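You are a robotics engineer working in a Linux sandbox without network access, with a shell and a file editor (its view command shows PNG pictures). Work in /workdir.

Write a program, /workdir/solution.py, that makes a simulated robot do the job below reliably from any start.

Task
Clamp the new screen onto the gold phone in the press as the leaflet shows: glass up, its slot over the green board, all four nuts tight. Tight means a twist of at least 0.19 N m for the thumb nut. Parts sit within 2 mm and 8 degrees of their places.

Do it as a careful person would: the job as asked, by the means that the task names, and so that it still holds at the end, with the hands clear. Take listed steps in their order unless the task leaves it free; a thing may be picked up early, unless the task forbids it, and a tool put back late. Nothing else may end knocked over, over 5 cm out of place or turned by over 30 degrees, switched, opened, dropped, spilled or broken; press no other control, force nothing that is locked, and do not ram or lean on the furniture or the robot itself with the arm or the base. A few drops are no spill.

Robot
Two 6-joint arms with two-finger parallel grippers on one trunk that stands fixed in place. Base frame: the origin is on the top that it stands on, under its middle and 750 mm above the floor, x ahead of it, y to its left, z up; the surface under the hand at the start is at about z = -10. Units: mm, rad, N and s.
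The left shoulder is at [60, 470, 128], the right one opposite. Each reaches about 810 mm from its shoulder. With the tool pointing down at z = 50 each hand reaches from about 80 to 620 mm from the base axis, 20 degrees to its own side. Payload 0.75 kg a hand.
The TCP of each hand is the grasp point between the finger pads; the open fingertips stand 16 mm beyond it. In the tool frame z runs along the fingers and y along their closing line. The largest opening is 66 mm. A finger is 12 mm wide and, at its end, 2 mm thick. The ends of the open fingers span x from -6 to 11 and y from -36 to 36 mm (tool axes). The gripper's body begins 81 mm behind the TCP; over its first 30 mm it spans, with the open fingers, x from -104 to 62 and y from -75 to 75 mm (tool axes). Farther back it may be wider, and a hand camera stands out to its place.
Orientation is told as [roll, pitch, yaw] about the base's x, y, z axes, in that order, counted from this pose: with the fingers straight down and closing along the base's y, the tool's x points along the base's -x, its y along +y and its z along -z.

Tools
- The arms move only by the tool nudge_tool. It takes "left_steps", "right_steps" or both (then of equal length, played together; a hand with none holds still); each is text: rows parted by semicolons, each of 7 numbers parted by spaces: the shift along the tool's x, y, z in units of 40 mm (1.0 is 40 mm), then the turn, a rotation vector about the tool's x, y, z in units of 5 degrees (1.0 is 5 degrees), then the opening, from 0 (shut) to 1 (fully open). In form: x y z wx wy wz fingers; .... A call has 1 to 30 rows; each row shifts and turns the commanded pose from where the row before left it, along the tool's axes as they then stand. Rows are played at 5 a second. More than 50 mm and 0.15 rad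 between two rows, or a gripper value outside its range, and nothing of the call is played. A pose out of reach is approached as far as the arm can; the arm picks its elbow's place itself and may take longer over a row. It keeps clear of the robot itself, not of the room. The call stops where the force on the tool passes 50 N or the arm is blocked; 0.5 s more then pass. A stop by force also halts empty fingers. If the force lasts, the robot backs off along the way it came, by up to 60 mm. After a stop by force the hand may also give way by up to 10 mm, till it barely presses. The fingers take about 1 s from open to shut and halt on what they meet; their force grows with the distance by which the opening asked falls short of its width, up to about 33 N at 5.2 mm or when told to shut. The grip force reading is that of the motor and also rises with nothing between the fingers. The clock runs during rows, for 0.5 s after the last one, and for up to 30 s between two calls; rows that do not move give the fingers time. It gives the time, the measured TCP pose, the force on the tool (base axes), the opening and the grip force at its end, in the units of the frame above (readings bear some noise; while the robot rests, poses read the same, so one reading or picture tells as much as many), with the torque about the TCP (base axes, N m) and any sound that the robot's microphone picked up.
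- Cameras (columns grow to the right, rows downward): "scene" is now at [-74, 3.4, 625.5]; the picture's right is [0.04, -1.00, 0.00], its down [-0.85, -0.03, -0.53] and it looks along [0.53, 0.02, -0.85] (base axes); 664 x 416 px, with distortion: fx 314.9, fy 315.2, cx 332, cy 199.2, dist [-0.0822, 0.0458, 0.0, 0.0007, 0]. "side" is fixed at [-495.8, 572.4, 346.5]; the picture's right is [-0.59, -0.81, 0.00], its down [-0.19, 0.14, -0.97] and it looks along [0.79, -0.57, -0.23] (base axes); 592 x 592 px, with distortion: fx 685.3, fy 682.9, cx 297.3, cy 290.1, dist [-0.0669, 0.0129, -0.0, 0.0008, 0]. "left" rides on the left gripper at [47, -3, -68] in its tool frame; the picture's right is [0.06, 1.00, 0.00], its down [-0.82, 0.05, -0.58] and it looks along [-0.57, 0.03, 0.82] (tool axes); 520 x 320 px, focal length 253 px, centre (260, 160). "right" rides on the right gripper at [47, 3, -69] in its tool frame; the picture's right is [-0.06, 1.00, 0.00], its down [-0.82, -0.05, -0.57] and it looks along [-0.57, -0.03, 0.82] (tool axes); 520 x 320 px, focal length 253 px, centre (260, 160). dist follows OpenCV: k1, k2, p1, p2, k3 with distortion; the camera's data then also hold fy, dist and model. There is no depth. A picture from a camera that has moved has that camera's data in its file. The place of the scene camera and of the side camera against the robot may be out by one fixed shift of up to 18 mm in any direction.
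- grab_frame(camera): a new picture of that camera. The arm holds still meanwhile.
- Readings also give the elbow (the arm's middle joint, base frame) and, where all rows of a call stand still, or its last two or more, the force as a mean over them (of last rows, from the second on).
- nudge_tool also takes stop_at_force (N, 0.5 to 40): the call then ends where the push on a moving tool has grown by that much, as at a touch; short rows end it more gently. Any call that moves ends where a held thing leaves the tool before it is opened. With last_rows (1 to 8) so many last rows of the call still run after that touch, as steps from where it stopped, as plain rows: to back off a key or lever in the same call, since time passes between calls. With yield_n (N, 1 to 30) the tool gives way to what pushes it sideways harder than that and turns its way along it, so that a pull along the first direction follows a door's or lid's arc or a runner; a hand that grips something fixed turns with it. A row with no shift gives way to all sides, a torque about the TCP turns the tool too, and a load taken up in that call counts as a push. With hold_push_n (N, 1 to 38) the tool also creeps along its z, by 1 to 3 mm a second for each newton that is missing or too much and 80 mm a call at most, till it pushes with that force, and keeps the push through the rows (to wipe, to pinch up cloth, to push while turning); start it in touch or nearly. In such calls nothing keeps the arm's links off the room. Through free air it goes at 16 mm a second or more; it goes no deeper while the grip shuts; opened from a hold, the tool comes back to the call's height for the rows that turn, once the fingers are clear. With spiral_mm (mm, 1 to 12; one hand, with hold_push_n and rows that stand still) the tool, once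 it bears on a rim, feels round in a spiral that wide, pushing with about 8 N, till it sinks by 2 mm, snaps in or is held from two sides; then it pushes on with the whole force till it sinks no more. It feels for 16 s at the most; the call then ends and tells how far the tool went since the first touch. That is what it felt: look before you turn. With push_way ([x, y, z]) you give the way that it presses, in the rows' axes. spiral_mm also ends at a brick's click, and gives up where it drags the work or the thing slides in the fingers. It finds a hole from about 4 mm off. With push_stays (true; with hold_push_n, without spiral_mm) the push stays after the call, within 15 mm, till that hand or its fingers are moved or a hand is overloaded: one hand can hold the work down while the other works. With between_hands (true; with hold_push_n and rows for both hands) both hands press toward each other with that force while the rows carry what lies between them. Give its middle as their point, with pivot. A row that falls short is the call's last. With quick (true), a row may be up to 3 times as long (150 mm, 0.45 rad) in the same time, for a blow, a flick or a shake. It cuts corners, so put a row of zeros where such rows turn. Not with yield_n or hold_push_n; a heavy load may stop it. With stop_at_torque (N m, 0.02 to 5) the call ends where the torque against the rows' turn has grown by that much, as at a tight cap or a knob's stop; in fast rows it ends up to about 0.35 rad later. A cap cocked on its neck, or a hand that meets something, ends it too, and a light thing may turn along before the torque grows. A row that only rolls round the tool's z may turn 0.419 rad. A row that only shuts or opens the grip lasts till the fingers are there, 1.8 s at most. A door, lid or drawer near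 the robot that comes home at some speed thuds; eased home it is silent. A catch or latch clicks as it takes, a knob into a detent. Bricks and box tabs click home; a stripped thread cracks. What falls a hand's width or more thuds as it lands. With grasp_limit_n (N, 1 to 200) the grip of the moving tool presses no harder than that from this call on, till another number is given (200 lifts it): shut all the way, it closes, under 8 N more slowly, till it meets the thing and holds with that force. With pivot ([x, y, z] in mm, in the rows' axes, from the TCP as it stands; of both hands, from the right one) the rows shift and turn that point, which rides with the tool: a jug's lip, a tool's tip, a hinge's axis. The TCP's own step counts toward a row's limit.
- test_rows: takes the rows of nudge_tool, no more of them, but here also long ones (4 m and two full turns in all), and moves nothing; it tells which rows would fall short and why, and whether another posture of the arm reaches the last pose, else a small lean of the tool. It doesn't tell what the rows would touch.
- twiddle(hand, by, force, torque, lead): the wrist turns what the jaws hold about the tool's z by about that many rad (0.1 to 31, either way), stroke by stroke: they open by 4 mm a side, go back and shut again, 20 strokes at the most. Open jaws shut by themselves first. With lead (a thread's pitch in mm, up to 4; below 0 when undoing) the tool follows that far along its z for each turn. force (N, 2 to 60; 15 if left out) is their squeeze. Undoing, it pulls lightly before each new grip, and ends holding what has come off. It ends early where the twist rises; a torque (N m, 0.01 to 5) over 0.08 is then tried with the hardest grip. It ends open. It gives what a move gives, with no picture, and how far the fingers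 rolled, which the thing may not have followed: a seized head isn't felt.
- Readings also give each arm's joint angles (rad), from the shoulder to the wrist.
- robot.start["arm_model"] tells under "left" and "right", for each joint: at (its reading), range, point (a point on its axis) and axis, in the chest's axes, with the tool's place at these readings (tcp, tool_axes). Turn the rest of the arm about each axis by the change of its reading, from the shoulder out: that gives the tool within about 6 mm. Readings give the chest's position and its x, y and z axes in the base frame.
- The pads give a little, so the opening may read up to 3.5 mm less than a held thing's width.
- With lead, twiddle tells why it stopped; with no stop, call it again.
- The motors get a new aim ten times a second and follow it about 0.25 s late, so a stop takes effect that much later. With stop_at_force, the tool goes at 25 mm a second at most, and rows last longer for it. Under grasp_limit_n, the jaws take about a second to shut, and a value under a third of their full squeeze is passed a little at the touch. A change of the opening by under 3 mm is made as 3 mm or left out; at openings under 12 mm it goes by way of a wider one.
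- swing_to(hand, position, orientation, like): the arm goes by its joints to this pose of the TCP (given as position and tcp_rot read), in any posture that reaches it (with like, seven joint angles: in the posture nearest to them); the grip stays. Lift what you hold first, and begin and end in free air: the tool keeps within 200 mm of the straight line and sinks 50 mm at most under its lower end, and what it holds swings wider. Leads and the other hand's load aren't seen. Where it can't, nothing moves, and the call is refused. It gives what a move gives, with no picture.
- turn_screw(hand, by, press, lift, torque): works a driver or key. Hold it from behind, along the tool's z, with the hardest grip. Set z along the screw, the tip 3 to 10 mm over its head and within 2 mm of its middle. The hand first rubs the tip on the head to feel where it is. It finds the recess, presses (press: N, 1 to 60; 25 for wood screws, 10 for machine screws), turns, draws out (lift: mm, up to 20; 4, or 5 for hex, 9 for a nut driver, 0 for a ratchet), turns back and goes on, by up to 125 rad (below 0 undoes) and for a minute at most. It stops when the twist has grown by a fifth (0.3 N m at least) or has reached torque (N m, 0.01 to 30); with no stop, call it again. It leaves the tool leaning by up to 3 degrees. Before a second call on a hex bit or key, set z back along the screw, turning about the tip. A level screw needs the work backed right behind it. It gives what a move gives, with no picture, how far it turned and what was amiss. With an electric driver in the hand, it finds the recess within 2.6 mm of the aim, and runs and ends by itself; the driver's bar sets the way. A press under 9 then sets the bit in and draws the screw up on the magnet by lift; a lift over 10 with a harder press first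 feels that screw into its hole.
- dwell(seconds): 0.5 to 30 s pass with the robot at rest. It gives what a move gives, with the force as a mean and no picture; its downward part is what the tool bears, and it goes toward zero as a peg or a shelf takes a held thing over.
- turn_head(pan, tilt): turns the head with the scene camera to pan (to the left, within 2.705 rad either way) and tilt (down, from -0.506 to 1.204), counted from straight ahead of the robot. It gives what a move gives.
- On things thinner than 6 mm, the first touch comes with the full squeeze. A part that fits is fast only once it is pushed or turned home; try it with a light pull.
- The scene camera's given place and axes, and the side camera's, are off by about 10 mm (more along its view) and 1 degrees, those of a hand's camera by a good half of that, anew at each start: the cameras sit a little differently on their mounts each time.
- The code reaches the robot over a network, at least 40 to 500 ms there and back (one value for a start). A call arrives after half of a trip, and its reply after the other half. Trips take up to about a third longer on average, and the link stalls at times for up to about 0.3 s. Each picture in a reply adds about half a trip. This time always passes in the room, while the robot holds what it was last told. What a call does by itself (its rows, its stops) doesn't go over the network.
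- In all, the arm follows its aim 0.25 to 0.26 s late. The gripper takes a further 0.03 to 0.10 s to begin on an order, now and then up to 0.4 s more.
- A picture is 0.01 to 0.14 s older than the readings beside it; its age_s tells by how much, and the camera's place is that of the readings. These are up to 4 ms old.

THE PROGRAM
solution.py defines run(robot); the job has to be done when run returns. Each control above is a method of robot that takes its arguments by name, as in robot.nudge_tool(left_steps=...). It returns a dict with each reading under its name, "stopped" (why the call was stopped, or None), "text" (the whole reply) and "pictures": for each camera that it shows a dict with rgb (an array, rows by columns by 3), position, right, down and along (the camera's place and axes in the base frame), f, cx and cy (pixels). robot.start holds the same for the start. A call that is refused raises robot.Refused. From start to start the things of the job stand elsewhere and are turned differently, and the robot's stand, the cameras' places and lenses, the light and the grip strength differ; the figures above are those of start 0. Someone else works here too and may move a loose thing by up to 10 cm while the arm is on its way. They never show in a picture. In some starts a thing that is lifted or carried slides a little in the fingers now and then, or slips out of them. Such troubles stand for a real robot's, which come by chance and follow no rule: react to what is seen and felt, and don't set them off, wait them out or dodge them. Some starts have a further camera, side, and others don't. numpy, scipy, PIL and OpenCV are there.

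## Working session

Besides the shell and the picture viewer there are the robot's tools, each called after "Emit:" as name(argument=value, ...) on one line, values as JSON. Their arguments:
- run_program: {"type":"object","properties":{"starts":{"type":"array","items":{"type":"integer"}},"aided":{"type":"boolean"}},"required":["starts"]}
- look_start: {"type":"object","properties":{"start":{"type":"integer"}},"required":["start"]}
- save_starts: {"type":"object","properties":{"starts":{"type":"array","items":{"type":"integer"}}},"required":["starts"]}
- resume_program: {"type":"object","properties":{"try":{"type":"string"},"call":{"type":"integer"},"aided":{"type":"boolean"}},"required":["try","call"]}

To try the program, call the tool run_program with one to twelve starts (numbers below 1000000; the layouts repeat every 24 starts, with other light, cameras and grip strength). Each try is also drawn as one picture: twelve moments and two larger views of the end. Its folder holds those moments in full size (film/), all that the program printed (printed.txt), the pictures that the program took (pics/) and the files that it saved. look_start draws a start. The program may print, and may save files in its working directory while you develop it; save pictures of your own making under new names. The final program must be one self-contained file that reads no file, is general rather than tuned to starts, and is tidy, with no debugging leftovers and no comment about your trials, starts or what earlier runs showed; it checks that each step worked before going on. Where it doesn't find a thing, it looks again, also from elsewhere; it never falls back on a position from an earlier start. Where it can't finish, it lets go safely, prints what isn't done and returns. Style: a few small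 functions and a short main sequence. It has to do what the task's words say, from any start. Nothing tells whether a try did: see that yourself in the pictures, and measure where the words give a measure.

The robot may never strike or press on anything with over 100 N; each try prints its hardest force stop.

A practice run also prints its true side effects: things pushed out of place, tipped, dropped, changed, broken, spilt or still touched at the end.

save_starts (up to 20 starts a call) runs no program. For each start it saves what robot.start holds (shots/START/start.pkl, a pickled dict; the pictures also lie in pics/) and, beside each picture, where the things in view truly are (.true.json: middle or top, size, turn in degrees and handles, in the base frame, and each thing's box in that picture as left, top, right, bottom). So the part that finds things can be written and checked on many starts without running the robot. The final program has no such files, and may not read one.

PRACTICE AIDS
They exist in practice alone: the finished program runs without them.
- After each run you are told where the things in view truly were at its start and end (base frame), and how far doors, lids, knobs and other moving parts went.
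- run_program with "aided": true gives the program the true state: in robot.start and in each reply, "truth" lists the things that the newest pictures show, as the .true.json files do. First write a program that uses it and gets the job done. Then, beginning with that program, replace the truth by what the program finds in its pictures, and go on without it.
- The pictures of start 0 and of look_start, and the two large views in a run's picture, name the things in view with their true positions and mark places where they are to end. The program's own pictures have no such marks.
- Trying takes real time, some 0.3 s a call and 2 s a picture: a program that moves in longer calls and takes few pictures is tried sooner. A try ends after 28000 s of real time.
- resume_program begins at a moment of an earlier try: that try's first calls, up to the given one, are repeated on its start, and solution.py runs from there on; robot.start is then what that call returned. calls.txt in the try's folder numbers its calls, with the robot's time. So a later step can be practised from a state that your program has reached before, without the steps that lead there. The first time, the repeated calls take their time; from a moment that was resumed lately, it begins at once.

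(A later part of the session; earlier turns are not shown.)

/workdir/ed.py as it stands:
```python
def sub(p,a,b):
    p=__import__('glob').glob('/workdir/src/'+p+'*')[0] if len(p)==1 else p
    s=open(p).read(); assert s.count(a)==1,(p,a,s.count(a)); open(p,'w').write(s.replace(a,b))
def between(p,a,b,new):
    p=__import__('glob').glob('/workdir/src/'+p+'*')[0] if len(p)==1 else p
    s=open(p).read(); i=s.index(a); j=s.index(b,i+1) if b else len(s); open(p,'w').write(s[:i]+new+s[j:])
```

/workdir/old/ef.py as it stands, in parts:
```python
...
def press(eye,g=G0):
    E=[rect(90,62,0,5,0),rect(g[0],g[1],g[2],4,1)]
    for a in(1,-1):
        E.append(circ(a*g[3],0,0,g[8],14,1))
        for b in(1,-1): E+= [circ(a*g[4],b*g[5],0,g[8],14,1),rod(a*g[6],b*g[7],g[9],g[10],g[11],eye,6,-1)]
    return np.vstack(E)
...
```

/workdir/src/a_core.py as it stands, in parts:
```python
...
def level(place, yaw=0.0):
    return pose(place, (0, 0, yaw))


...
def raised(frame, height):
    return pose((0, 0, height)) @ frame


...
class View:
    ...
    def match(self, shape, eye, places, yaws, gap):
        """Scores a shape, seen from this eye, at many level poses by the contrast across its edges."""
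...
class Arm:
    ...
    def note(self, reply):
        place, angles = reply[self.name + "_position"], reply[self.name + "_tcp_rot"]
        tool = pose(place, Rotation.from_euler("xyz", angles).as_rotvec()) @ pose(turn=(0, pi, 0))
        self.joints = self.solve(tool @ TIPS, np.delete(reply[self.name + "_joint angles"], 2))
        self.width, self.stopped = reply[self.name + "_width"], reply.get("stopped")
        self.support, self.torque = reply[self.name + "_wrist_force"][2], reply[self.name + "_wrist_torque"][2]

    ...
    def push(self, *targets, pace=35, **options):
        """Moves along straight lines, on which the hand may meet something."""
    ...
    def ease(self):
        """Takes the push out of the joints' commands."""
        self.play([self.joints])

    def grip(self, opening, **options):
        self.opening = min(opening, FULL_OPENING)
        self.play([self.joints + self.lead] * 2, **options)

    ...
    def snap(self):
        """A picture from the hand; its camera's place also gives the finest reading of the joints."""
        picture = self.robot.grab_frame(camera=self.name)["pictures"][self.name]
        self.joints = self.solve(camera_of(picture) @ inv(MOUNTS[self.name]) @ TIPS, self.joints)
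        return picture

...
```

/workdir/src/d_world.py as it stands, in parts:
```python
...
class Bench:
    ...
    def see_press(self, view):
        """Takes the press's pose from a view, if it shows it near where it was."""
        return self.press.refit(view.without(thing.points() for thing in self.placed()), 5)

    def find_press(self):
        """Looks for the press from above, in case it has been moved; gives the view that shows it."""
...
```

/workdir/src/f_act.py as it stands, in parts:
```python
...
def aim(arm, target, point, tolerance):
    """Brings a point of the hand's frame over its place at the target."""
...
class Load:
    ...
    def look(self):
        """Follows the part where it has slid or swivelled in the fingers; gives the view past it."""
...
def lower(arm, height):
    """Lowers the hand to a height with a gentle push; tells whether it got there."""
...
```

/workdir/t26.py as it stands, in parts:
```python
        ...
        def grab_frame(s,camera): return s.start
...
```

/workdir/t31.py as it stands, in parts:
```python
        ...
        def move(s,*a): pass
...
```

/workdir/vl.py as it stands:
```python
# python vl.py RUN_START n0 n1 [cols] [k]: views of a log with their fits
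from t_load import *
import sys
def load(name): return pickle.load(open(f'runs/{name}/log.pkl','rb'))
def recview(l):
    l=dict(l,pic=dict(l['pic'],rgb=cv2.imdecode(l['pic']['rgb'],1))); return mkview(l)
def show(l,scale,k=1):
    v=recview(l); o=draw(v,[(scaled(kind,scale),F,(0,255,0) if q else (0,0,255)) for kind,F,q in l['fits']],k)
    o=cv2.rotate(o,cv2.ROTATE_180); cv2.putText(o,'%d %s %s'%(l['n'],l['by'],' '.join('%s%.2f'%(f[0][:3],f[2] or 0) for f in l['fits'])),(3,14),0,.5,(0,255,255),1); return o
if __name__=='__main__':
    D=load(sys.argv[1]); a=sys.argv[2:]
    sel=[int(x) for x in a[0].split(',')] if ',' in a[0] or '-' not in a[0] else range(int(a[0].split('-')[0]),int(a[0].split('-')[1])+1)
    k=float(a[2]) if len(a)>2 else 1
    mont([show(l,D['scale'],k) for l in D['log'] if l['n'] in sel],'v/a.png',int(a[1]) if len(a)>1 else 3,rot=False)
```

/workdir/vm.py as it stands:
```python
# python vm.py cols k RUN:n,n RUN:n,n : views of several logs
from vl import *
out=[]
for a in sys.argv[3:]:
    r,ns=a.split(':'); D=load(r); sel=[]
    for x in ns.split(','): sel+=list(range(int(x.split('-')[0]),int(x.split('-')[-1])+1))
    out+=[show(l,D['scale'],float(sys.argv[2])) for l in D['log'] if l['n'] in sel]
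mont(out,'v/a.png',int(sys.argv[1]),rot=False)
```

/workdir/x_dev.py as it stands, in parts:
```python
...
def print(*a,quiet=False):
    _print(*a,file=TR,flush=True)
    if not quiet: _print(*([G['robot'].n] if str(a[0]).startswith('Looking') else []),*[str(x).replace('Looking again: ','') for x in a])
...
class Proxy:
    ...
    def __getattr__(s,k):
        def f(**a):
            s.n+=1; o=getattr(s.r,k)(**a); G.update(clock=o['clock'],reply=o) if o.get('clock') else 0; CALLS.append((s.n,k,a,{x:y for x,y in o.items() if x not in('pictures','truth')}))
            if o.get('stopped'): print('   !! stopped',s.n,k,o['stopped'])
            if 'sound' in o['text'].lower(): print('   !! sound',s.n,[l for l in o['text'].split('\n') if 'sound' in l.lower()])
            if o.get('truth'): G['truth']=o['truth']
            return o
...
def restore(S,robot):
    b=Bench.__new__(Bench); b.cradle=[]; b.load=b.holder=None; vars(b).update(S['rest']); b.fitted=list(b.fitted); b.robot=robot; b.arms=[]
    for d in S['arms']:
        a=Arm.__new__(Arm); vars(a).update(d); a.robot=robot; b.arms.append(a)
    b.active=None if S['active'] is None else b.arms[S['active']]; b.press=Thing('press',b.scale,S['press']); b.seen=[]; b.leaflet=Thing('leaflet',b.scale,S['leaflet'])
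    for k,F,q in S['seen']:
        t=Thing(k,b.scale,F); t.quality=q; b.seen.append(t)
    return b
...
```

Emit:
run_program(starts=[1,6,10,11,8,9], aided=true)

```text
start 1: the program ran to its end; ended at 1138 s after 1103 calls; force stops 0; side effects: none; picture: runs/034_start1/film.png
truly, at the start (base frame, mm): press base middle [211.0, -217.0, 37.0], turned 5.0 degrees; brass peg middle [361.0, 48.0, 25.0], turned 147.0 degrees; brass peg middle [370.0, -60.0, 19.0], turned -156.0 degrees; brass peg middle [335.0, -33.0, 19.0], turned -43.0 degrees; brass peg middle [406.0, -243.0, 19.0], turned 1.0 degrees; brass peg middle [349.0, -206.0, 19.0], turned -97.0 degrees; brass peg middle [297.0, 102.0, 19.0], turned 158.0 degrees; gold phone middle [317.0, -345.0, 4.0], turned -14.0 degrees; new screen middle [339.0, -448.0, 12.0], turned 0.0 degrees; blue rubber pad middle [177.0, -592.0, 3.0], turned 63.0 degrees; pressure plate middle [518.0, -446.0, 5.0], turned 12.0 degrees; red clamp bar middle [462.0, -122.0, 5.0], turned -149.0 degrees; red clamp bar middle [468.0, -323.0, 5.0], turned 32.0 degrees; yellow washer middle [461.0, 6.0, 3.0], turned -158.0 degrees; yellow washer middle [144.0, 42.0, 3.0], turned -31.0 degrees; yellow washer middle [368.0, 46.0, 3.0], turned -106.0 degrees
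truly, at the end (base frame, mm): press base middle [211.0, -217.0, 37.0], turned 5.0 degrees; brass peg middle [361.0, 48.0, 25.0], turned 147.0 degrees; brass peg middle [370.0, -60.0, 19.0], turned -156.0 degrees; brass peg middle [335.0, -33.0, 19.0], turned -43.0 degrees; brass peg middle [406.0, -243.0, 19.0], turned 1.0 degrees; brass peg middle [139.0, -223.0, 23.0], turned -64.0 degrees; brass peg middle [297.0, 102.0, 19.0], turned 158.0 degrees; gold phone middle [317.0, -345.0, 4.0], turned -14.0 degrees; new screen middle [339.0, -448.0, 12.0], turned 0.0 degrees; blue rubber pad middle [177.0, -592.0, 3.0], turned 63.0 degrees; pressure plate middle [518.0, -446.0, 5.0], turned 12.0 degrees; red clamp bar middle [462.0, -122.0, 5.0], turned -149.0 degrees; red clamp bar middle [468.0, -323.0, 5.0], turned 32.0 degrees; yellow washer middle [461.0, 6.0, 3.0], turned -158.0 degrees; yellow washer middle [144.0, 42.0, 3.0], turned -31.0 degrees; yellow washer middle [368.0, 46.0, 3.0], turned -106.0 degrees
survey 70 s 1.054 [ 211.4 -215.2   -1.7] [ 795. -753.] 4.7 was0.62 20
[(0, 8, 0), (1, 12, 0), (2, 7, 0), (3, 11, 0), (4, 18, 0)]

start 6: the program ran to its end; ended at 1310 s after 863 calls; force stops 0; side effects: none; picture: runs/034_start6/film.png
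truly, at the start (base frame, mm): press base middle [258.0, -45.0, 32.0], turned 5.0 degrees; brass peg middle [322.0, 207.0, 15.0], turned 165.0 degrees; brass peg middle [407.0, -41.0, 15.0], turned -118.0 degrees; brass peg middle [419.0, 301.0, 15.0], turned 149.0 degrees; brass peg middle [371.0, 32.0, 15.0], turned 150.0 degrees; brass peg middle [476.0, -90.0, 15.0], turned 154.0 degrees; brass peg middle [338.0, 65.0, 15.0], turned 84.0 degrees; gold phone middle [175.0, -193.0, 2.0], turned -139.0 degrees; new screen middle [235.0, -317.0, 11.0], turned 3.0 degrees; blue rubber pad middle [308.0, -542.0, 1.0], turned 59.0 degrees; pressure plate middle [415.0, -454.0, 3.0], turned 100.0 degrees; red clamp bar middle [415.0, -167.0, 3.0], turned -1.0 degrees; red clamp bar middle [468.0, -302.0, 3.0], turned -113.0 degrees; yellow washer middle [173.0, 237.0, 1.0], turned -22.0 degrees; yellow washer middle [410.0, 178.0, 1.0], turned -94.0 degrees; yellow washer middle [401.0, 112.0, 1.0], turned -142.0 degrees
truly, at the end (base frame, mm): press base middle [256.0, -44.0, 32.0], turned 6.0 degrees; brass peg middle [227.0, -14.0, 17.0], turned 98.0 degrees; brass peg middle [328.0, -72.0, 17.0], turned -29.0 degrees; brass peg middle [145.0, 16.0, 4.0], turned -136.0 degrees; brass peg middle [168.0, 123.0, 4.0], turned 97.0 degrees; brass peg middle [321.0, -37.0, 19.0], turned -156.0 degrees; brass peg middle [300.0, -5.0, 19.0], turned 121.0 degrees; gold phone middle [175.0, -193.0, 2.0], turned -139.0 degrees; new screen middle [235.0, -317.0, 11.0], turned 3.0 degrees; blue rubber pad middle [308.0, -542.0, 1.0], turned 59.0 degrees; pressure plate middle [415.0, -454.0, 3.0], turned 100.0 degrees; red clamp bar middle [415.0, -167.0, 3.0], turned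 -1.0 degrees; red clamp bar middle [468.0, -302.0, 3.0], turned -113.0 degrees; yellow washer middle [173.0, 237.0, 1.0], turned -22.0 degrees; yellow washer middle [410.0, 178.0, 1.0], turned -94.0 degrees; yellow washer middle [401.0, 112.0, 1.0], turned -142.0 degrees
survey 73 s 0.949 [258.3 -41.6  -2.7] [ 770. -644.] 2.9  19
inst the peg does not lie on its seat
inst the peg does not lie on its seat
[(0, 6, 1), (1, 7, 0), (2, 2, 1), (3, 5, 1), (4, 5, 1)]

start 10: the program ran to its end; ended at 1198 s after 1115 calls; force stops 0; side effects: none; picture: runs/034_start10/film.png
truly, at the start (base frame, mm): press base middle [287.0, 31.0, 31.0], turned -85.0 degrees; brass peg middle [304.0, 224.0, 14.0], turned 170.0 degrees; brass peg middle [167.0, 130.0, 14.0], turned 42.0 degrees; brass peg middle [148.0, -57.0, 14.0], turned -174.0 degrees; brass peg middle [442.0, 164.0, 14.0], turned 46.0 degrees; brass peg middle [199.0, -3.0, 14.0], turned -155.0 degrees; brass peg middle [322.0, 335.0, 14.0], turned -109.0 degrees; gold phone middle [235.0, -147.0, 0.0], turned -4.0 degrees; new screen middle [405.0, -193.0, 9.0], turned 26.0 degrees; blue rubber pad middle [168.0, -331.0, -1.0], turned 26.0 degrees; pressure plate middle [487.0, -346.0, 1.0], turned -153.0 degrees; red clamp bar middle [400.0, 73.0, 1.0], turned 40.0 degrees; red clamp bar middle [381.0, -107.0, 1.0], turned 78.0 degrees; yellow washer middle [384.0, 212.0, -1.0], turned 4.0 degrees; yellow washer middle [59.0, 304.0, -1.0], turned -68.0 degrees; yellow washer middle [158.0, -18.0, -1.0], turned -59.0 degrees
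truly, at the end (base frame, mm): press base middle [288.0, 27.0, 31.0], turned -85.0 degrees; brass peg middle [304.0, 224.0, 14.0], turned 170.0 degrees; brass peg middle [286.0, 151.0, 2.0], turned -136.0 degrees; brass peg middle [148.0, -57.0, 14.0], turned -174.0 degrees; brass peg middle [319.0, 78.0, 17.0], turned 44.0 degrees; brass peg middle [199.0, -3.0, 14.0], turned -155.0 degrees; brass peg middle [322.0, 335.0, 14.0], turned -109.0 degrees; gold phone middle [235.0, -147.0, 0.0], turned -4.0 degrees; new screen middle [405.0, -193.0, 9.0], turned 26.0 degrees; blue rubber pad middle [168.0, -331.0, -1.0], turned 26.0 degrees; pressure plate middle [487.0, -346.0, 1.0], turned -153.0 degrees; red clamp bar middle [400.0, 73.0, 1.0], turned 40.0 degrees; red clamp bar middle [381.0, -107.0, 1.0], turned 78.0 degrees; yellow washer middle [384.0, 212.0, -1.0], turned 4.0 degrees; yellow washer middle [59.0, 304.0, -1.0], turned -68.0 degrees; yellow washer middle [158.0, -18.0, -1.0], turned -59.0 degrees
survey 75 s 0.954 [288.2  29.2  -3.5] [ 776. -537.] 5.3 pad0.80 peg0.56 20
[(0, 10, 0), (1, 14, 0), (2, 9, 0), (3, 5, 1), (4, 12, 0)]

start 11: the program ran to its end; ended at 1207 s after 1048 calls; force stops 0; side effects: none; picture: runs/034_start11/film.png
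truly, at the start (base frame, mm): press base middle [286.0, -55.0, 34.0], turned -96.0 degrees; brass peg middle [372.0, 201.0, 17.0], turned 140.0 degrees; brass peg middle [434.0, 183.0, 17.0], turned 23.0 degrees; brass peg middle [361.0, 324.0, 17.0], turned -31.0 degrees; brass peg middle [421.0, 240.0, 17.0], turned 142.0 degrees; brass peg middle [167.0, -65.0, 17.0], turned 153.0 degrees; brass peg middle [360.0, 274.0, 17.0], turned 95.0 degrees; gold phone middle [288.0, -218.0, 3.0], turned 174.0 degrees; new screen middle [363.0, -332.0, 11.0], turned -13.0 degrees; blue rubber pad middle [236.0, -452.0, 2.0], turned -129.0 degrees; pressure plate middle [521.0, -481.0, 4.0], turned 35.0 degrees; red clamp bar middle [134.0, -165.0, 4.0], turned 156.0 degrees; red clamp bar middle [425.0, -146.0, 4.0], turned 161.0 degrees; yellow washer middle [395.0, -233.0, 2.0], turned 33.0 degrees; yellow washer middle [392.0, -38.0, 2.0], turned 37.0 degrees; yellow washer middle [444.0, 29.0, 2.0], turned 151.0 degrees
truly, at the end (base frame, mm): press base middle [286.0, -55.0, 34.0], turned -96.0 degrees; brass peg middle [283.0, 22.0, 19.0], turned 64.0 degrees; brass peg middle [434.0, 183.0, 17.0], turned 23.0 degrees; brass peg middle [361.0, 324.0, 17.0], turned -31.0 degrees; brass peg middle [256.0, -3.0, 21.0], turned 39.0 degrees; brass peg middle [279.0, -121.0, 21.0], turned 131.0 degrees; brass peg middle [360.0, 274.0, 17.0], turned 95.0 degrees; gold phone middle [288.0, -218.0, 3.0], turned 174.0 degrees; new screen middle [363.0, -332.0, 11.0], turned -13.0 degrees; blue rubber pad middle [236.0, -452.0, 2.0], turned -129.0 degrees; pressure plate middle [521.0, -481.0, 4.0], turned 35.0 degrees; red clamp bar middle [134.0, -165.0, 4.0],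 turned 156.0 degrees; red clamp bar middle [425.0, -146.0, 4.0], turned 161.0 degrees; yellow washer middle [395.0, -233.0, 2.0], turned 33.0 degrees; yellow washer middle [392.0, -38.0, 2.0], turned 37.0 degrees; yellow washer middle [444.0, 29.0, 2.0], turned 151.0 degrees
survey 75 s 0.975 [289.6 -54.   -0.4] [ 677. -704.] -5.8 peg0.56 21
[(0, 13, 1), (1, 8, 0), (2, 13, 0), (3, 8, 1), (4, 8, 0)]

start 8: the program ran to its end; ended at 1263 s after 997 calls; force stops 0; side effects: none; picture: runs/034_start8/film.png
truly, at the start (base frame, mm): press base middle [288.0, -22.0, 31.0], turned -91.0 degrees; brass peg middle [474.0, 194.0, 14.0], turned 121.0 degrees; brass peg middle [404.0, -67.0, 14.0], turned 38.0 degrees; brass peg middle [180.0, -59.0, 14.0], turned 40.0 degrees; brass peg middle [148.0, 68.0, 14.0], turned -78.0 degrees; brass peg middle [351.0, 161.0, 14.0], turned -115.0 degrees; brass peg middle [355.0, 103.0, 14.0], turned -170.0 degrees; gold phone middle [350.0, -178.0, 1.0], turned -13.0 degrees; new screen middle [224.0, -317.0, 9.0], turned 36.0 degrees; blue rubber pad middle [259.0, -457.0, 0.0], turned 161.0 degrees; pressure plate middle [485.0, -408.0, 1.0], turned -52.0 degrees; red clamp bar middle [417.0, 8.0, 1.0], turned -135.0 degrees; red clamp bar middle [84.0, -138.0, 1.0], turned 151.0 degrees; yellow washer middle [338.0, -253.0, 0.0], turned -33.0 degrees; yellow washer middle [359.0, 317.0, 0.0], turned -115.0 degrees; yellow washer middle [445.0, 153.0, 0.0], turned 160.0 degrees
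truly, at the end (base frame, mm): press base middle [289.0, -23.0, 31.0], turned -92.0 degrees; brass peg middle [257.0, 25.0, 17.0], turned 28.0 degrees; brass peg middle [283.0, -149.0, 2.0], turned -9.0 degrees; brass peg middle [327.0, -67.0, 22.0], turned 6.0 degrees; brass peg middle [321.0, 107.0, 2.0], turned -171.0 degrees; brass peg middle [207.0, 91.0, 2.0], turned 171.0 degrees; brass peg middle [355.0, 103.0, 14.0], turned -170.0 degrees; gold phone middle [350.0, -178.0, 1.0], turned -13.0 degrees; new screen middle [224.0, -317.0, 9.0], turned 36.0 degrees; blue rubber pad middle [259.0, -457.0, 0.0], turned 161.0 degrees; pressure plate middle [485.0, -408.0, 1.0], turned -52.0 degrees; red clamp bar middle [417.0, 8.0, 1.0], turned -135.0 degrees; red clamp bar middle [84.0, -138.0, 1.0], turned 151.0 degrees; yellow washer middle [338.0, -253.0, 0.0], turned -33.0 degrees; yellow washer middle [359.0, 317.0, 0.0], turned -115.0 degrees; yellow washer middle [445.0, 153.0, 0.0], turned 160.0 degrees
survey 73 s 0.942 [279.7 -23.9  -2.2] [ 763. -599.] 3.2  21
[(0, 9, 0), (1, 14, 0), (2, 10, 2), (3, 10, 2), (4, 4, 0)]

start 9: the program ran to its end; ended at 1298 s after 985 calls; force stops 0; side effects: none; picture: runs/034_start9/film.png
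truly, at the start (base frame, mm): press base middle [263.0, -115.0, 33.0], turned -92.0 degrees; brass peg middle [182.0, 129.0, 14.0], turned 165.0 degrees; brass peg middle [427.0, 139.0, 14.0], turned -117.0 degrees; brass peg middle [101.0, 29.0, 14.0], turned -163.0 degrees; brass peg middle [160.0, 93.0, 14.0], turned -137.0 degrees; brass peg middle [399.0, 32.0, 14.0], turned -15.0 degrees; brass peg middle [361.0, -121.0, 14.0], turned 4.0 degrees; gold phone middle [357.0, -282.0, -1.0], turned 128.0 degrees; new screen middle [158.0, -283.0, 6.0], turned 9.0 degrees; blue rubber pad middle [273.0, -496.0, -2.0], turned -17.0 degrees; pressure plate middle [430.0, -539.0, 0.0], turned -143.0 degrees; red clamp bar middle [446.0, -346.0, 0.0], turned 179.0 degrees; red clamp bar middle [410.0, -64.0, 0.0], turned -72.0 degrees; yellow washer middle [108.0, 114.0, -2.0], turned 114.0 degrees; yellow washer middle [378.0, 207.0, -2.0], turned -59.0 degrees; yellow washer middle [446.0, 192.0, -2.0], turned -122.0 degrees
truly, at the end (base frame, mm): press base middle [263.0, -116.0, 33.0], turned -92.0 degrees; brass peg middle [182.0, 129.0, 14.0], turned 165.0 degrees; brass peg middle [302.0, -120.0, 16.0], turned -99.0 degrees; brass peg middle [101.0, 29.0, 14.0], turned -163.0 degrees; brass peg middle [160.0, 93.0, 14.0], turned -137.0 degrees; brass peg middle [399.0, 32.0, 14.0], turned -15.0 degrees; brass peg middle [260.0, -190.0, 18.0], turned -74.0 degrees; gold phone middle [357.0, -282.0, -1.0], turned 128.0 degrees; new screen middle [158.0, -283.0, 6.0], turned 9.0 degrees; blue rubber pad middle [273.0, -496.0, -2.0], turned -17.0 degrees; pressure plate middle [430.0, -539.0, 0.0], turned -143.0 degrees; red clamp bar middle [446.0,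 -346.0, 0.0], turned 179.0 degrees; red clamp bar middle [410.0, -64.0, 0.0], turned -72.0 degrees; yellow washer middle [108.0, 114.0, -2.0], turned 114.0 degrees; yellow washer middle [378.0, 207.0, -2.0], turned -59.0 degrees; yellow washer middle [446.0, 192.0, -2.0], turned -122.0 degrees
survey 73 s 1.077 [ 263.6 -117.2   -6.1] [ 680. -747.] -2.7 scr0.69 21
[(0, 14, 0), (1, 10, 0), (2, 2, 0), (3, 8, 1), (4, 13, 0)]
```

```bash
cd /workdir && python - <<'E'
import numpy as np
np.set_printoptions(suppress=True,precision=1,linewidth=170)
A=[]
for s in (1,6,10,11,8,9):
    R=np.load(f'runs/034_start{s}/R.npy'); A.append(R)
    for r in R[R[:,6]>0]: print(s,r)
A=np.vstack(A)
for tr in range(5):
    B=A[A[:,0]==tr]; print(tr,len(B),(B[:,6]>0).sum(),'z',np.percentile(B[:,4],[5,50,95]),'xy',np.percentile(np.hypot(B[:,2],B[:,3]),[50,95]),'retries',(B[:,1]>0).sum())
E
```

```text
6 [  4.    3.    0.2  -0.6  -0.8  11.9   9.    0.  149. ]
6 [  0.    0.    0.3  -0.2   0.2   5.2   9.    0.  265. ]
6 [  3.    0.   -0.3  -0.7   4.    2.9   1.    0.  434. ]
6 [  2.    5.   -1.1  -1.1   7.6  11.8   9.    0.  646. ]
10 [  3.    5.   -1.2  -1.4   9.   11.4   9.    0.  972. ]
11 [  3.    0.    0.9   0.2   4.8   3.1   9.    0.  809. ]
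11 [  0.    0.   -0.4  -1.2  -0.    3.8   9.    0.  880. ]
8 [  3.    1.    0.3  -0.5   4.6   8.7   9.    0.  242. ]
8 [  3.    0.    0.2  -0.6   5.    2.9   9.    0.  289. ]
8 [  2.    0.    4.2  -1.8   1.9   6.6   9.    0.  762. ]
8 [  2.    0.    3.7   0.4   1.2   6.5   9.    0.  947. ]
9 [  3.    3.   -0.1   0.7   4.4   8.5   9.    0.  952. ]
0 60 2 z [-0.3  0.1  1.3] xy [0.6 1.1] retries 18
1 65 0 z [-0.5  0.1  1.4] xy [0.5 1. ] retries 24
2 43 3 z [-0.6 -0.1  1.7] xy [0.6 2. ] retries 8
3 47 6 z [1.1 3.4 4.9] xy [0.6 1.2] retries 17
4 60 1 z [-0.5 -0.   1.1] xy [0.5 1.1] retries 22
```

```bash
cd /workdir; grep -E "^step|TROUBLE|!!|cost" runs/029_start2/trace.txt | sed -n '17,40p' | cut -c1-110| sed 's/  */ /g'; n=$(grep -m1 "step 8" runs/029_start2/trace.txt | awk '{print $5}'); ./tt 029_start2 $n $((n+16))
```

```text
step 8 pad call 345 t 648
 345 pad [ 198. -377.] q0.97 right (-0.15, 0) cost 11.9 
 TROUBLE 355 look
step 8 pad call 360 t 674
 396 pad [ 197. -375.] q0.98 right (0.3, 0) cost 7.2 RELAY [ 165. -105.]
 TROUBLE 413 look
step 8 pad call 418 t 782
 454 pad [ 197. -375.] q0.98 right (0.3, 0) cost 7.3 RELAY [ 165. -105.]
 TROUBLE 469 look
step 8 pad call 474 t 918
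 510 pad [ 197. -375.] q0.97 right (0.3, 0) cost 7.2 RELAY [ 165. -105.]
 TROUBLE 533 look
step 8 pad call 538 t 1039
 574 pad [ 197. -375.] q0.97 right (0.3, 0) cost 7.5 RELAY [ 165. -105.]
 TROUBLE 585 look
step 8 pad call 590 t 1135
 626 pad [ 197. -375.] q0.95 right (0.3, 0) cost 7.5 RELAY [ 165. -105.]
 TROUBLE 649 look
step 8 pad call 654 t 1239
 690 pad [ 197. -375.] q0.97 right (0.3, 0) cost 7.3 RELAY [ 165. -105.]
 TROUBLE 711 look
 345 refit press 0.83 [ 0.3 -0. -0.1 -0. -0. -0.1] z-0.4
 345 refit screen 1.00 [-0.3 0.5 0.3 -0. 0. -0.8] z22.2
 345 CONFIRM screen [-0.3 0.5 0.3]
step 8 pad call 345 t 648
 345 pad [ 198. -377.] q0.97 right (-0.15, 0) cost 11.9 
 346 move z100.0 [-2.3 2.2 0.3 1.5 -0.1 0.3] F [4.5 3. 1.4]
 348 move z45.0 [-0.5 0.3 4.7 -0.3 0.4 -0.4] F [ 1.6 -1.4 3.7]
 349 move z12.0 [-0.8 0.2 35.5 -0.4 0.7 -0.4] F [-0.6 0.2 3.7]
 350 refit pad 1.00 [-0.2 0.2 -0.6 -0. 0. 0. ] z-0.2
 351 pick z0.0 [ 0.1 0.1 47.5 -0.1 0.1 0. ] F [-0.4 0.7 2.6]
 352 refit pad 1.00 [-0. 0.1 -0.1 -0. 0. 0. ] z-0.3
 353 grip 0.0 0.1
 354 move z71.9 [ 3.4 1.1 45.3 -0.3 0. -0.3] F [ 0.1 -0.1 -4.9]
 TROUBLE 355 look
Looking again: the pad is not in the hand.
 356 grip 11.8 0.0
 357 move z117.8 [-0.8 -0.2 -0.1 -0. 0. -0. ] F [-4.6 -4.1 -3.2]
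 358 move z190.0 [-2.3 1.9 1.2 -0. 0.4 0.6] F [-6.5 -1.1 -5.6]
 359 move z199.6 [ 3. 2.4 -3.3 1. -1.3 0.1] F [-2.8 11.9 -5.5]
 360 refit press 0.93 [ 0.1 -0.7 0.2 0.1 -0.1 0. ] z-0.2
 360 refit peg 0.81 [ 0. 0.4 -0.1 -0.1 -0. 0.2] z4.4
 360 refit peg 0.69 [-0.2 0.3 -0.1 -0. 0. -0.2] z4.5
 360 refit peg 0.71 [-0.6 1. -0. -0. -0. -0. ] z4.4
 360 refit peg 1.00 [ 0.3 0.4 -0. 0. 0. -1.2] z4.4
 360 refit peg 0.83 [ 0.2 0.8 -0. -0. 0. -0.7] z4.3
 360 refit peg 0.85 [ 0.1 0.2 -0. -0. -0. -0.2] z4.3
step 8 pad call 360 t 674
 361 move z190.0 [-3.2 -0.1 -3.9 -1.4 0.5 -0.1] F [ 3.6 -1.7 2.7]
```

```bash
cd /workdir && python - <<'E'
import pickle,re,collections
for s in (0,1,2,3,4,6,7,8,9,10,11,12):
    D=pickle.load(open(f'runs/029_start{s}/log.pkl','rb')); c=collections.OrderedDict()
    for n,k,a,o in D['calls']:
        for l in o['text'].split('\n'):
            if not re.match(r'(clock|left_|right_|chest|head|(left|right) joints allow)',l) and k!='grab_frame': c.setdefault(re.sub(r'[-\d.]+','#',l)[:60],[]).append((n,l))
    for k,v in c.items(): print(s,[n for n,l in v][:14],v[0][1][:330])
E
```

```text
2 [348, 349, 351, 400, 401, 409, 458, 459, 465, 514, 515, 529, 578, 579] right hand out of reach, approached as far as the arm can: row 7 (row 7: the arm would meet the robot's body; short by 6.0 mm and 0.0 rad)
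3 [1047, 1049, 1050, 1051, 1053] right hand out of reach, approached as far as the arm can: row 30 (row 30: the arm would meet the robot's body; short by 5.0 mm and 0.07 rad)
4 [986, 1034, 1060, 1110, 1136] stopped in row 3 (right hand): the held thing left the tool; the commanded pose is now the measured one
6 [233, 234, 235, 237, 239, 240, 242, 244, 245, 247, 249, 250, 252, 253] stops so far: 1, the hardest at 50 N
6 [233] stopped in row 1 (right hand): the force on the tool passed its limit at 50 N (the readings are from after the stop); the commanded pose is now the measured one
7 [314] heard: thud, thud
8 [420] stopped in row 5 (right hand): the held thing left the tool; the commanded pose is now the measured one
9 [304] heard: thud
10 [346] left hand out of reach, approached as far as the arm can: row 9 (row 9: joint 5 at its end (1 is at the shoulder); short by 8.0 mm and 0.035 rad)
11 [243] heard: thud
```

```bash
cd /workdir; python - <<'E'
from ed import *
sub('x_dev.py',"""            if 'sound' in o['text'].lower(): print('   !! sound',s.n,[l for l in o['text'].split('\\n') if 'sound' in l.lower()])""",
"""            for l in o['text'].split('\\n'):
                if l.startswith('heard') or 'out of reach' in l and k!='test_rows': print('   !! note',s.n,l[-75:])""")
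sub('x_dev.py',"print('   !! stopped',s.n,k,o['stopped'])","print('   !! stopped',s.n,o['stopped'][10:90])")
import pickle
D=pickle.load(open('runs/029_start9/log.pkl','rb')); print([k for k in D['calls'][303][3] if not k.startswith(('left','right'))])
D=pickle.load(open('runs/029_start2/log.pkl','rb')); print([k for k in D['calls'][348][3] if not k.startswith(('left_','right_'))])
E
cat > x_jos.py <<'E'
def pegs_true(robot,b):
    robot.grab_frame(camera='scene'); T=G['truth']; P=[t for t in T if 'press base' in t['name']][0]
    F=level(P['centre'],np.radians(P['yaw'])); n=0
    for t in T:
        if 'peg' in t['name'] and t['tilt']>15: n+=1
    return n,P['centre'],P['yaw']
def run(robot):
    D=pickle.load(open('/workdir/runs/029_start1/log.pkl','rb')); C={n:(k,a,o) for n,k,a,o in D['calls']}
    S=[s for s in D['states'] if s['n']==110][0]
    G['robot']=robot=Proxy(robot,S['start']); G['bench']=b=restore(S,robot); arm=b.arms[0]
    arm.note(robot.nudge_tool(**C[142][1])); arm.lead=np.zeros(6); arm.opening=0; arm.snap(); H=arm.hand
    lower(arm,H[2,3]-3); arm.ease(); arm.grip(0,grasp_limit_n=3); arm.grip(24); arm.move(raised(H,70)); print('released',pegs_true(robot,b))
    P=b.press.frame; arm.opening=0
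    arm.move(P@level((104,0,90)),P@level((104,0,5)))
    for i in range(24):
        arm.push(P@level((102-i*1.2,0,5)))
        if i%8==7: print('slid',i,pegs_true(robot,b))
    arm.move(raised(arm.hand,100)); b.find_press(); P=b.press.frame
    arm.opening=20; arm.move(P@level((72+3,0,60))); b.see_press(arm.look()); P=b.press.frame; aim(arm,P@level((75,0,60)),(0,0,0),1); arm.push(P@level((75,0,26)))
    for i in range(40):
        arm.push(P@level((75,5.5*(-1)**i,26)))
        if i%5==4:
            r=pegs_true(robot,b); print('jostled',i,r)
            if r[0]: break
E
./dev "" x_jos.py
```

```text
['stopped', 'text', 'clock', 'chest position', 'chest axes', 'head pan, tilt', 'heard']
['stopped', 'text', 'clock', 'right hand out of reach, approached as far as the arm can', "right joints allow a turn about the tool's z of", 'chest position', 'chest axes', 'head pan, tilt']
1562 solution.py
```

Emit:
resume_program(try="029_start1", call=141, aided=true)

```text
start 1: the program ran to its end; ended at 397 s after 92 calls; force stops 0; side effects: press peg3 is still touched; picture: runs/035_start1/film.png
truly, at the start (base frame, mm): press base middle [211.0, -217.0, 37.0], turned 5.0 degrees; brass peg middle [361.0, 48.0, 25.0], turned 147.0 degrees; brass peg middle [370.0, -60.0, 19.0], turned -156.0 degrees; brass peg middle [335.0, -33.0, 19.0], turned -43.0 degrees; brass peg middle [406.0, -243.0, 19.0], turned 1.0 degrees; brass peg middle [349.0, -206.0, 19.0], turned -97.0 degrees; brass peg middle [297.0, 102.0, 19.0], turned 158.0 degrees; gold phone middle [317.0, -345.0, 4.0], turned -14.0 degrees; new screen middle [339.0, -448.0, 12.0], turned 0.0 degrees; blue rubber pad middle [177.0, -592.0, 3.0], turned 63.0 degrees; pressure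 plate middle [518.0, -446.0, 5.0], turned 12.0 degrees; red clamp bar middle [462.0, -122.0, 5.0], turned -149.0 degrees; red clamp bar middle [468.0, -323.0, 5.0], turned 32.0 degrees; yellow washer middle [461.0, 6.0, 3.0], turned -158.0 degrees; yellow washer middle [144.0, 42.0, 3.0], turned -31.0 degrees; yellow washer middle [368.0, 46.0, 3.0], turned -106.0 degrees
truly, at the end (base frame, mm): press base middle [211.0, -216.0, 37.0], turned 5.0 degrees; brass peg middle [361.0, 48.0, 25.0], turned 147.0 degrees; brass peg middle [370.0, -60.0, 19.0], turned -156.0 degrees; brass peg middle [335.0, -33.0, 19.0], turned -43.0 degrees; brass peg middle [283.0, -211.0, 23.0], turned 18.0 degrees; brass peg middle [139.0, -223.0, 23.0], turned -64.0 degrees; brass peg middle [297.0, 102.0, 19.0], turned 158.0 degrees; gold phone middle [317.0, -345.0, 4.0], turned -14.0 degrees; new screen middle [339.0, -448.0, 12.0], turned 0.0 degrees; blue rubber pad middle [177.0, -592.0, 3.0], turned 63.0 degrees; pressure plate middle [518.0, -446.0, 5.0], turned 12.0 degrees; red clamp bar middle [462.0, -122.0, 5.0], turned -149.0 degrees; red clamp bar middle [468.0, -323.0, 5.0], turned 32.0 degrees; yellow washer middle [461.0, 6.0, 3.0], turned -158.0 degrees; yellow washer middle [144.0, 42.0, 3.0], turned -31.0 degrees; yellow washer middle [368.0, 46.0, 3.0], turned -106.0 degrees
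released (0, [211.0, -217.0, 37.0], 5.0)
slid 7 (0, [211.0, -216.0, 37.0], 5.0)
slid 15 (0, [211.0, -216.0, 37.0], 5.0)
slid 23 (0, [211.0, -216.0, 37.0], 5.0)
jostled 4 (0, [211.0, -216.0, 37.0], 5.0)
jostled 9 (0, [211.0, -216.0, 37.0], 5.0)
jostled 14 (0, [211.0, -216.0, 37.0], 5.0)
jostled 19 (0, [211.0, -216.0, 37.0], 5.0)
jostled 24 (0, [211.0, -216.0, 37.0], 5.0)
jostled 29 (0, [211.0, -216.0, 37.0], 5.0)
jostled 34 (0, [211.0, -216.0, 37.0], 5.0)
jostled 39 (0, [211.0, -216.0, 37.0], 5.0)
```

```bash
cd /workdir && ./tt 035_start1 1 56 | awk 'NR<14 || NR%3==0'
```

```text
 3 lower z18.2 [-0. 0.8 2.1 0.4 -0.3 0.2] F [-2.5 -2. 3.7]
 5 grip 12.0 3.8
 6 grip 23.9 0.0
 7 move z93.7 [-0.6 -0. 2.4 0.6 -0.4 0.5] F [ 0.1 1.7 -5.1]
released (0, [211.0, -217.0, 37.0], 5.0)
 9 move z5.4 [-0.3 2. 9.5 -0.1 0. -0.4] F [-3.7 -3.4 25.1]
 10 run z5.4 [ 1.7 2.2 9.4 0.6 -0.2 0.2] F [-6.9 -5.8 43.2]
 11 run z5.4 [ 2.8 2.4 9.5 0.9 -0.6 0.2] F [-6. -8.3 43.5]
 12 run z5.4 [ 4. 2.5 9.6 1. -0.8 0.2] F [-5.1 -5.9 40.9]
 13 run z5.4 [ 5.2 2.6 9.7 1.1 -1.2 0.2] F [-4.8 -6.8 37.2]
 14 run z5.4 [ 6.4 2.6 9.7 1.2 -1.3 0.2] F [-4.4 -6.9 37.7]
 15 run z5.4 [ 7.6 2.8 9.7 1.4 -1.3 0.1] F [-0.2 -3.9 37.5]
 16 run z5.4 [ 8.9 3. 9.9 1.6 -1.7 -0. ] F [ 0.1 -3.3 37.8]
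slid 7 (0, [211.0, -216.0, 37.0], 5.0)
 21 run z5.4 [13.7 3.4 10.1 1.6 -2.2 -0.4] F [ 3.9 -2.1 35. ]
 24 run z5.4 [17.3 3.7 10.2 2. -2.6 -0.5] F [ 4.8 -2.7 28.3]
slid 15 (0, [211.0, -216.0, 37.0], 5.0)
 30 run z5.4 [23.3 4.1 10.3 2.6 -3.2 -1.2] F [ 8.2 -1.5 25.4]
 33 run z5.4 [26.9 4.3 10.4 2.8 -3.6 -1.5] F [13.5 2.1 26.3]
slid 23 (0, [211.0, -216.0, 37.0], 5.0)
 39 refit press 0.95 [ 0.4 -0.3 -0.4 -0. -0. -0. ] z-0.1
 43 trim [-1.3 1.3] -> [-0.4 0.5]
 46 run z25.7 [-0.4 0.8 0.7 -0. -0.1 0.7] F [ 4.2 6.8 -2. ]
 49 run z25.7 [ 0.2 -2.2 -0.1 -0.2 0.1 0.3] F [-4. -6.4 -0.6]
 52 run z25.7 [ 0.7 -1.9 -0.2 -0.4 0.1 0.3] F [-3. -7.4 1.3]
 55 run z25.7 [-0.4 0.3 1. 0.1 -0. 0.5] F [ 3.4 6.4 -1.3]
```

```bash
cd /workdir && sed -i 's/(104,0,90)/(112,0,90)/; s/(104,0,5)/(112,0,5)/; s/102-i\*1.2/102-i*1.5/; s/5.5\*(-1)/9*(-1)/' x_jos.py && ./dev "" x_jos.py
```

```text
1562 solution.py
```

Emit:
resume_program(try="029_start1", call=141, aided=true)

```text
start 1: the program ran to its end; ended at 396 s after 92 calls; force stops 0; side effects: press peg3 is still touched; picture: runs/036_start1/film.png
truly, at the start (base frame, mm): press base middle [211.0, -217.0, 37.0], turned 5.0 degrees; brass peg middle [361.0, 48.0, 25.0], turned 147.0 degrees; brass peg middle [370.0, -60.0, 19.0], turned -156.0 degrees; brass peg middle [335.0, -33.0, 19.0], turned -43.0 degrees; brass peg middle [406.0, -243.0, 19.0], turned 1.0 degrees; brass peg middle [349.0, -206.0, 19.0], turned -97.0 degrees; brass peg middle [297.0, 102.0, 19.0], turned 158.0 degrees; gold phone middle [317.0, -345.0, 4.0], turned -14.0 degrees; new screen middle [339.0, -448.0, 12.0], turned 0.0 degrees; blue rubber pad middle [177.0, -592.0, 3.0], turned 63.0 degrees; pressure plate middle [518.0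, -446.0, 5.0], turned 12.0 degrees; red clamp bar middle [462.0, -122.0, 5.0], turned -149.0 degrees; red clamp bar middle [468.0, -323.0, 5.0], turned 32.0 degrees; yellow washer middle [461.0, 6.0, 3.0], turned -158.0 degrees; yellow washer middle [144.0, 42.0, 3.0], turned -31.0 degrees; yellow washer middle [368.0, 46.0, 3.0], turned -106.0 degrees
truly, at the end (base frame, mm): press base middle [197.0, -219.0, 37.0], turned 4.0 degrees; brass peg middle [361.0, 48.0, 25.0], turned 147.0 degrees; brass peg middle [370.0, -60.0, 19.0], turned -156.0 degrees; brass peg middle [335.0, -33.0, 19.0], turned -43.0 degrees; brass peg middle [269.0, -216.0, 23.0], turned 18.0 degrees; brass peg middle [126.0, -224.0, 23.0], turned -65.0 degrees; brass peg middle [297.0, 102.0, 19.0], turned 158.0 degrees; gold phone middle [317.0, -345.0, 4.0], turned -14.0 degrees; new screen middle [339.0, -448.0, 12.0], turned 0.0 degrees; blue rubber pad middle [177.0, -592.0, 3.0], turned 63.0 degrees; pressure plate middle [518.0, -446.0, 5.0], turned 12.0 degrees; red clamp bar middle [462.0, -122.0, 5.0], turned -149.0 degrees; red clamp bar middle [468.0, -323.0, 5.0], turned 32.0 degrees; yellow washer middle [461.0, 6.0, 3.0], turned -158.0 degrees; yellow washer middle [144.0, 42.0, 3.0], turned -31.0 degrees; yellow washer middle [368.0, 46.0, 3.0], turned -106.0 degrees
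released (0, [211.0, -217.0, 37.0], 5.0)
slid 7 (0, [209.0, -217.0, 37.0], 5.0)
slid 15 (0, [202.0, -218.0, 37.0], 4.0)
slid 23 (0, [197.0, -219.0, 37.0], 4.0)
jostled 4 (0, [197.0, -219.0, 37.0], 4.0)
jostled 9 (0, [197.0, -219.0, 37.0], 4.0)
jostled 14 (0, [197.0, -219.0, 37.0], 4.0)
jostled 19 (0, [197.0, -219.0, 37.0], 4.0)
jostled 24 (0, [197.0, -219.0, 37.0], 4.0)
jostled 29 (0, [197.0, -219.0, 37.0], 4.0)
jostled 34 (0, [197.0, -219.0, 37.0], 4.0)
jostled 39 (0, [197.0, -219.0, 37.0], 4.0)
```

```bash
cd /workdir; for s in 12 8; do grep -E "^step|TROUBLE|!!|cost|Looking" runs/029_start$s/trace.txt | awk '/phone/{f=1} f' | head -16 | cut -c1-100| sed 's/  */ /g'; echo; done; n=$(grep -m1 "step 7" runs/029_start12/trace.txt | awk '{print $5}'); ./tt 029_start12 $((n+1)) $((n+14));  ./tt 029_start3 1046 1051; ./tt 029_start4 980 987
```

```text
step 6 phone call 328 t 693
 328 phone [ 67. -162.] q0.85 right (0, 0) cost 6.7 
step 7 screen call 356 t 736
 356 screen [ 238. -194.] q0.78 right (0, 0) cost 3.4 
 TROUBLE 372 look
Looking again: the screen is not in the hand.
step 7 screen call 386 t 789
 TROUBLE 421 next_move
Looking again: no grasp takes a screen to its place.
step 7 screen call 426 t 927
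 TROUBLE 426 next_move
Looking again: no grasp takes a screen to its place.
step 7 screen call 430 t 962
 TROUBLE 430 next_move
Looking again: no grasp takes a screen to its place.
step 7 screen call 434 t 991

step 6 phone call 402 t 776
 402 phone [ 343. -179.] q0.82 right (0, 0) cost 10.5 
 !! stopped 420 nudge_tool stopped in row 5 (right hand): the held thing left the tool; the comman
 TROUBLE 420 move
Looking again: the right arm was stopped: stopped in row 5 (right hand): the held thing left the too
step 6 phone call 432 t 825
 432 phone [ 348. -176.] q0.35 right (0, 0) cost 12.4 
step 7 screen call 457 t 1033
 457 screen [ 217. -318.] q0.80 right (0, 0) cost 4.7 
step 8 pad call 485 t 1084
 485 pad [ 253. -456.] q0.95 right (0, 0) cost 2.9 
step 9 plate call 509 t 1119
 509 plate [ 476. -407.] q0.93 right (0, 0) cost 1.9 
 TROUBLE 514 pick
Looking again: the plate is not where it was.
step 9 plate call 518 t 1135

 357 move z100.0 [-1.7 1.3 1.8 0.7 -0.4 0.3] F [4.4 8.5 0.2]
 359 move z45.0 [ 0.7 -1. 0.1 -0. -0. -0.4] F [0.9 1. 2.2]
 360 move z19.4 [-0.7 -0. -0.5 -0. -0. -0.1] F [1.5 0.9 2.8]
 361 refit screen 0.89 [ 0.1 0.3 -0.1 0. 0. 0.1] z10.7
 363 trim [-1.1 -0.4] -> [-1.2 -0.8]
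 365 trim [-1.2 -0.8] -> [-0.3 -0.4]
 366 pick z8.2 [ 1.7 2.9 1.4 0.5 -0.3 -0. ] F [0.3 1.3 4.4]
 367 refit screen 0.00 [ 0. 0. 0. 0. -0. -0.] z10.7
 369 trim [1.4 2.4] -> [-0. -0.8]
 370 grip 39.4 9.4
 1046 move z85.9 [ 0. -0.2 -14.9 0.2 -0.3 -0.1] F [ 0.1 -0.5 -4.9]
 1048 move z100.0 [ 6.8 -4.8 0.4 2.1 3.6 -2.8] F [ 2.2 -21. -2.2]
 1049 move z47.9 [ 6.8 -4.7 52.5 2.1 3.6 -2.8] F [ 1.7 -12.2 0.1]
 1050 hold_down z12.9 [ 6.8 -4.7 87.5 2.1 3.6 -2.8] F [ 1.7 -11.3 0.5]
 TROUBLE 1051 hold_down
Looking again: the hand does not bear on the press.
Not done, since a pose is out of the right arm's reach. Parts left to fit: none. The nuts are not all tight.
 980 reach_round z64.3 [ 0.7 0.3 -0.8 -0.1 -0.1 -0.1] F [1.9 1.5 3.4]
 982 turn -2.68 roll -2.67 T -0.09 w 41.6 z63.5 [ 190.8 -104.9]
 983 turn 0.10 roll -2.59 T 0.11 w 41.6 z63.6 [ 190.2 -104.3]
 984 turn 0.20 roll -2.40 T 0.21 w 25.2 z63.5 [ 193.2 -105.2]
 985 turn 0.63 roll -1.77 T 0.27 w 23.8 z63.3 [ 198.6 -107.5]
 !! stopped 986 nudge_tool stopped in row 3 (right hand): the held thing left the tool; the commanded pose is now the measured one
 986 turn 0.45 roll -1.31 T 0.01 w 0.0 z63.3 [ 207.6 -115.8]
 TROUBLE 986 tighten
Looking again: the fingers lost a nut.
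 987 grip 11.9 0.0
```

```bash
cd /workdir && ./tt 029_start8 403 421; python vm.py 4 0.75 029_start12:361,367,372 029_start8:404-419,514 029_start4:977-979,991-994
```

```text
 404 move z100.0 [-1.5 -0.6 2.6 0.3 0.5 0.1] F [ 4.4 6.3 -0.8]
 406 move z45.0 [ 1.8 0.7 -1.3 0.1 -0. 0.2] F [-0.1 0.8 3.5]
 407 move z13.4 [ 0.3 -1.1 -0.2 -0. -0. -0.2] F [2.3 0.1 2.7]
 408 refit phone 0.87 [ 0. 0.2 -0.4 0. -0. -0. ] z-0.6
 410 trim [ 0.1 -1.3] -> [-1.6 -0.4]
 412 trim [-1.6 -0.4] -> [-2.1 -1.3]
 414 trim [-2.1 -1.3] -> [-0. -0.]
 415 pick z-1.6 [ 2.1 2.4 3.4 0.4 -0.3 0.1] F [ 1.1 -0.2 3.9]
 416 refit phone 0.86 [ 0.2 -0.1 -0.1 0. 0. 0. ] z-0.7
 418 trim [2.3 2.4] -> [-0.8 -0.4]
 419 grip 55.0 19.3
 !! stopped 420 nudge_tool stopped in row 5 (right hand): the held thing left the tool; the commanded pose is now the measured one
 420 move z24.7 [ 3.2 3. 5.7 0.3 -0.3 -0.1] F [1.3 2.1 0.4]
 TROUBLE 420 move
Looking again: the right arm was stopped: stopped in row 5 (right hand): the held thing left the tool; the commanded pose is now the measure
 421 move z100.6 [-1.8 -3.6 -9.9 -1. 0.8 -0.1] F [-7. -7.2 -1.9]
```

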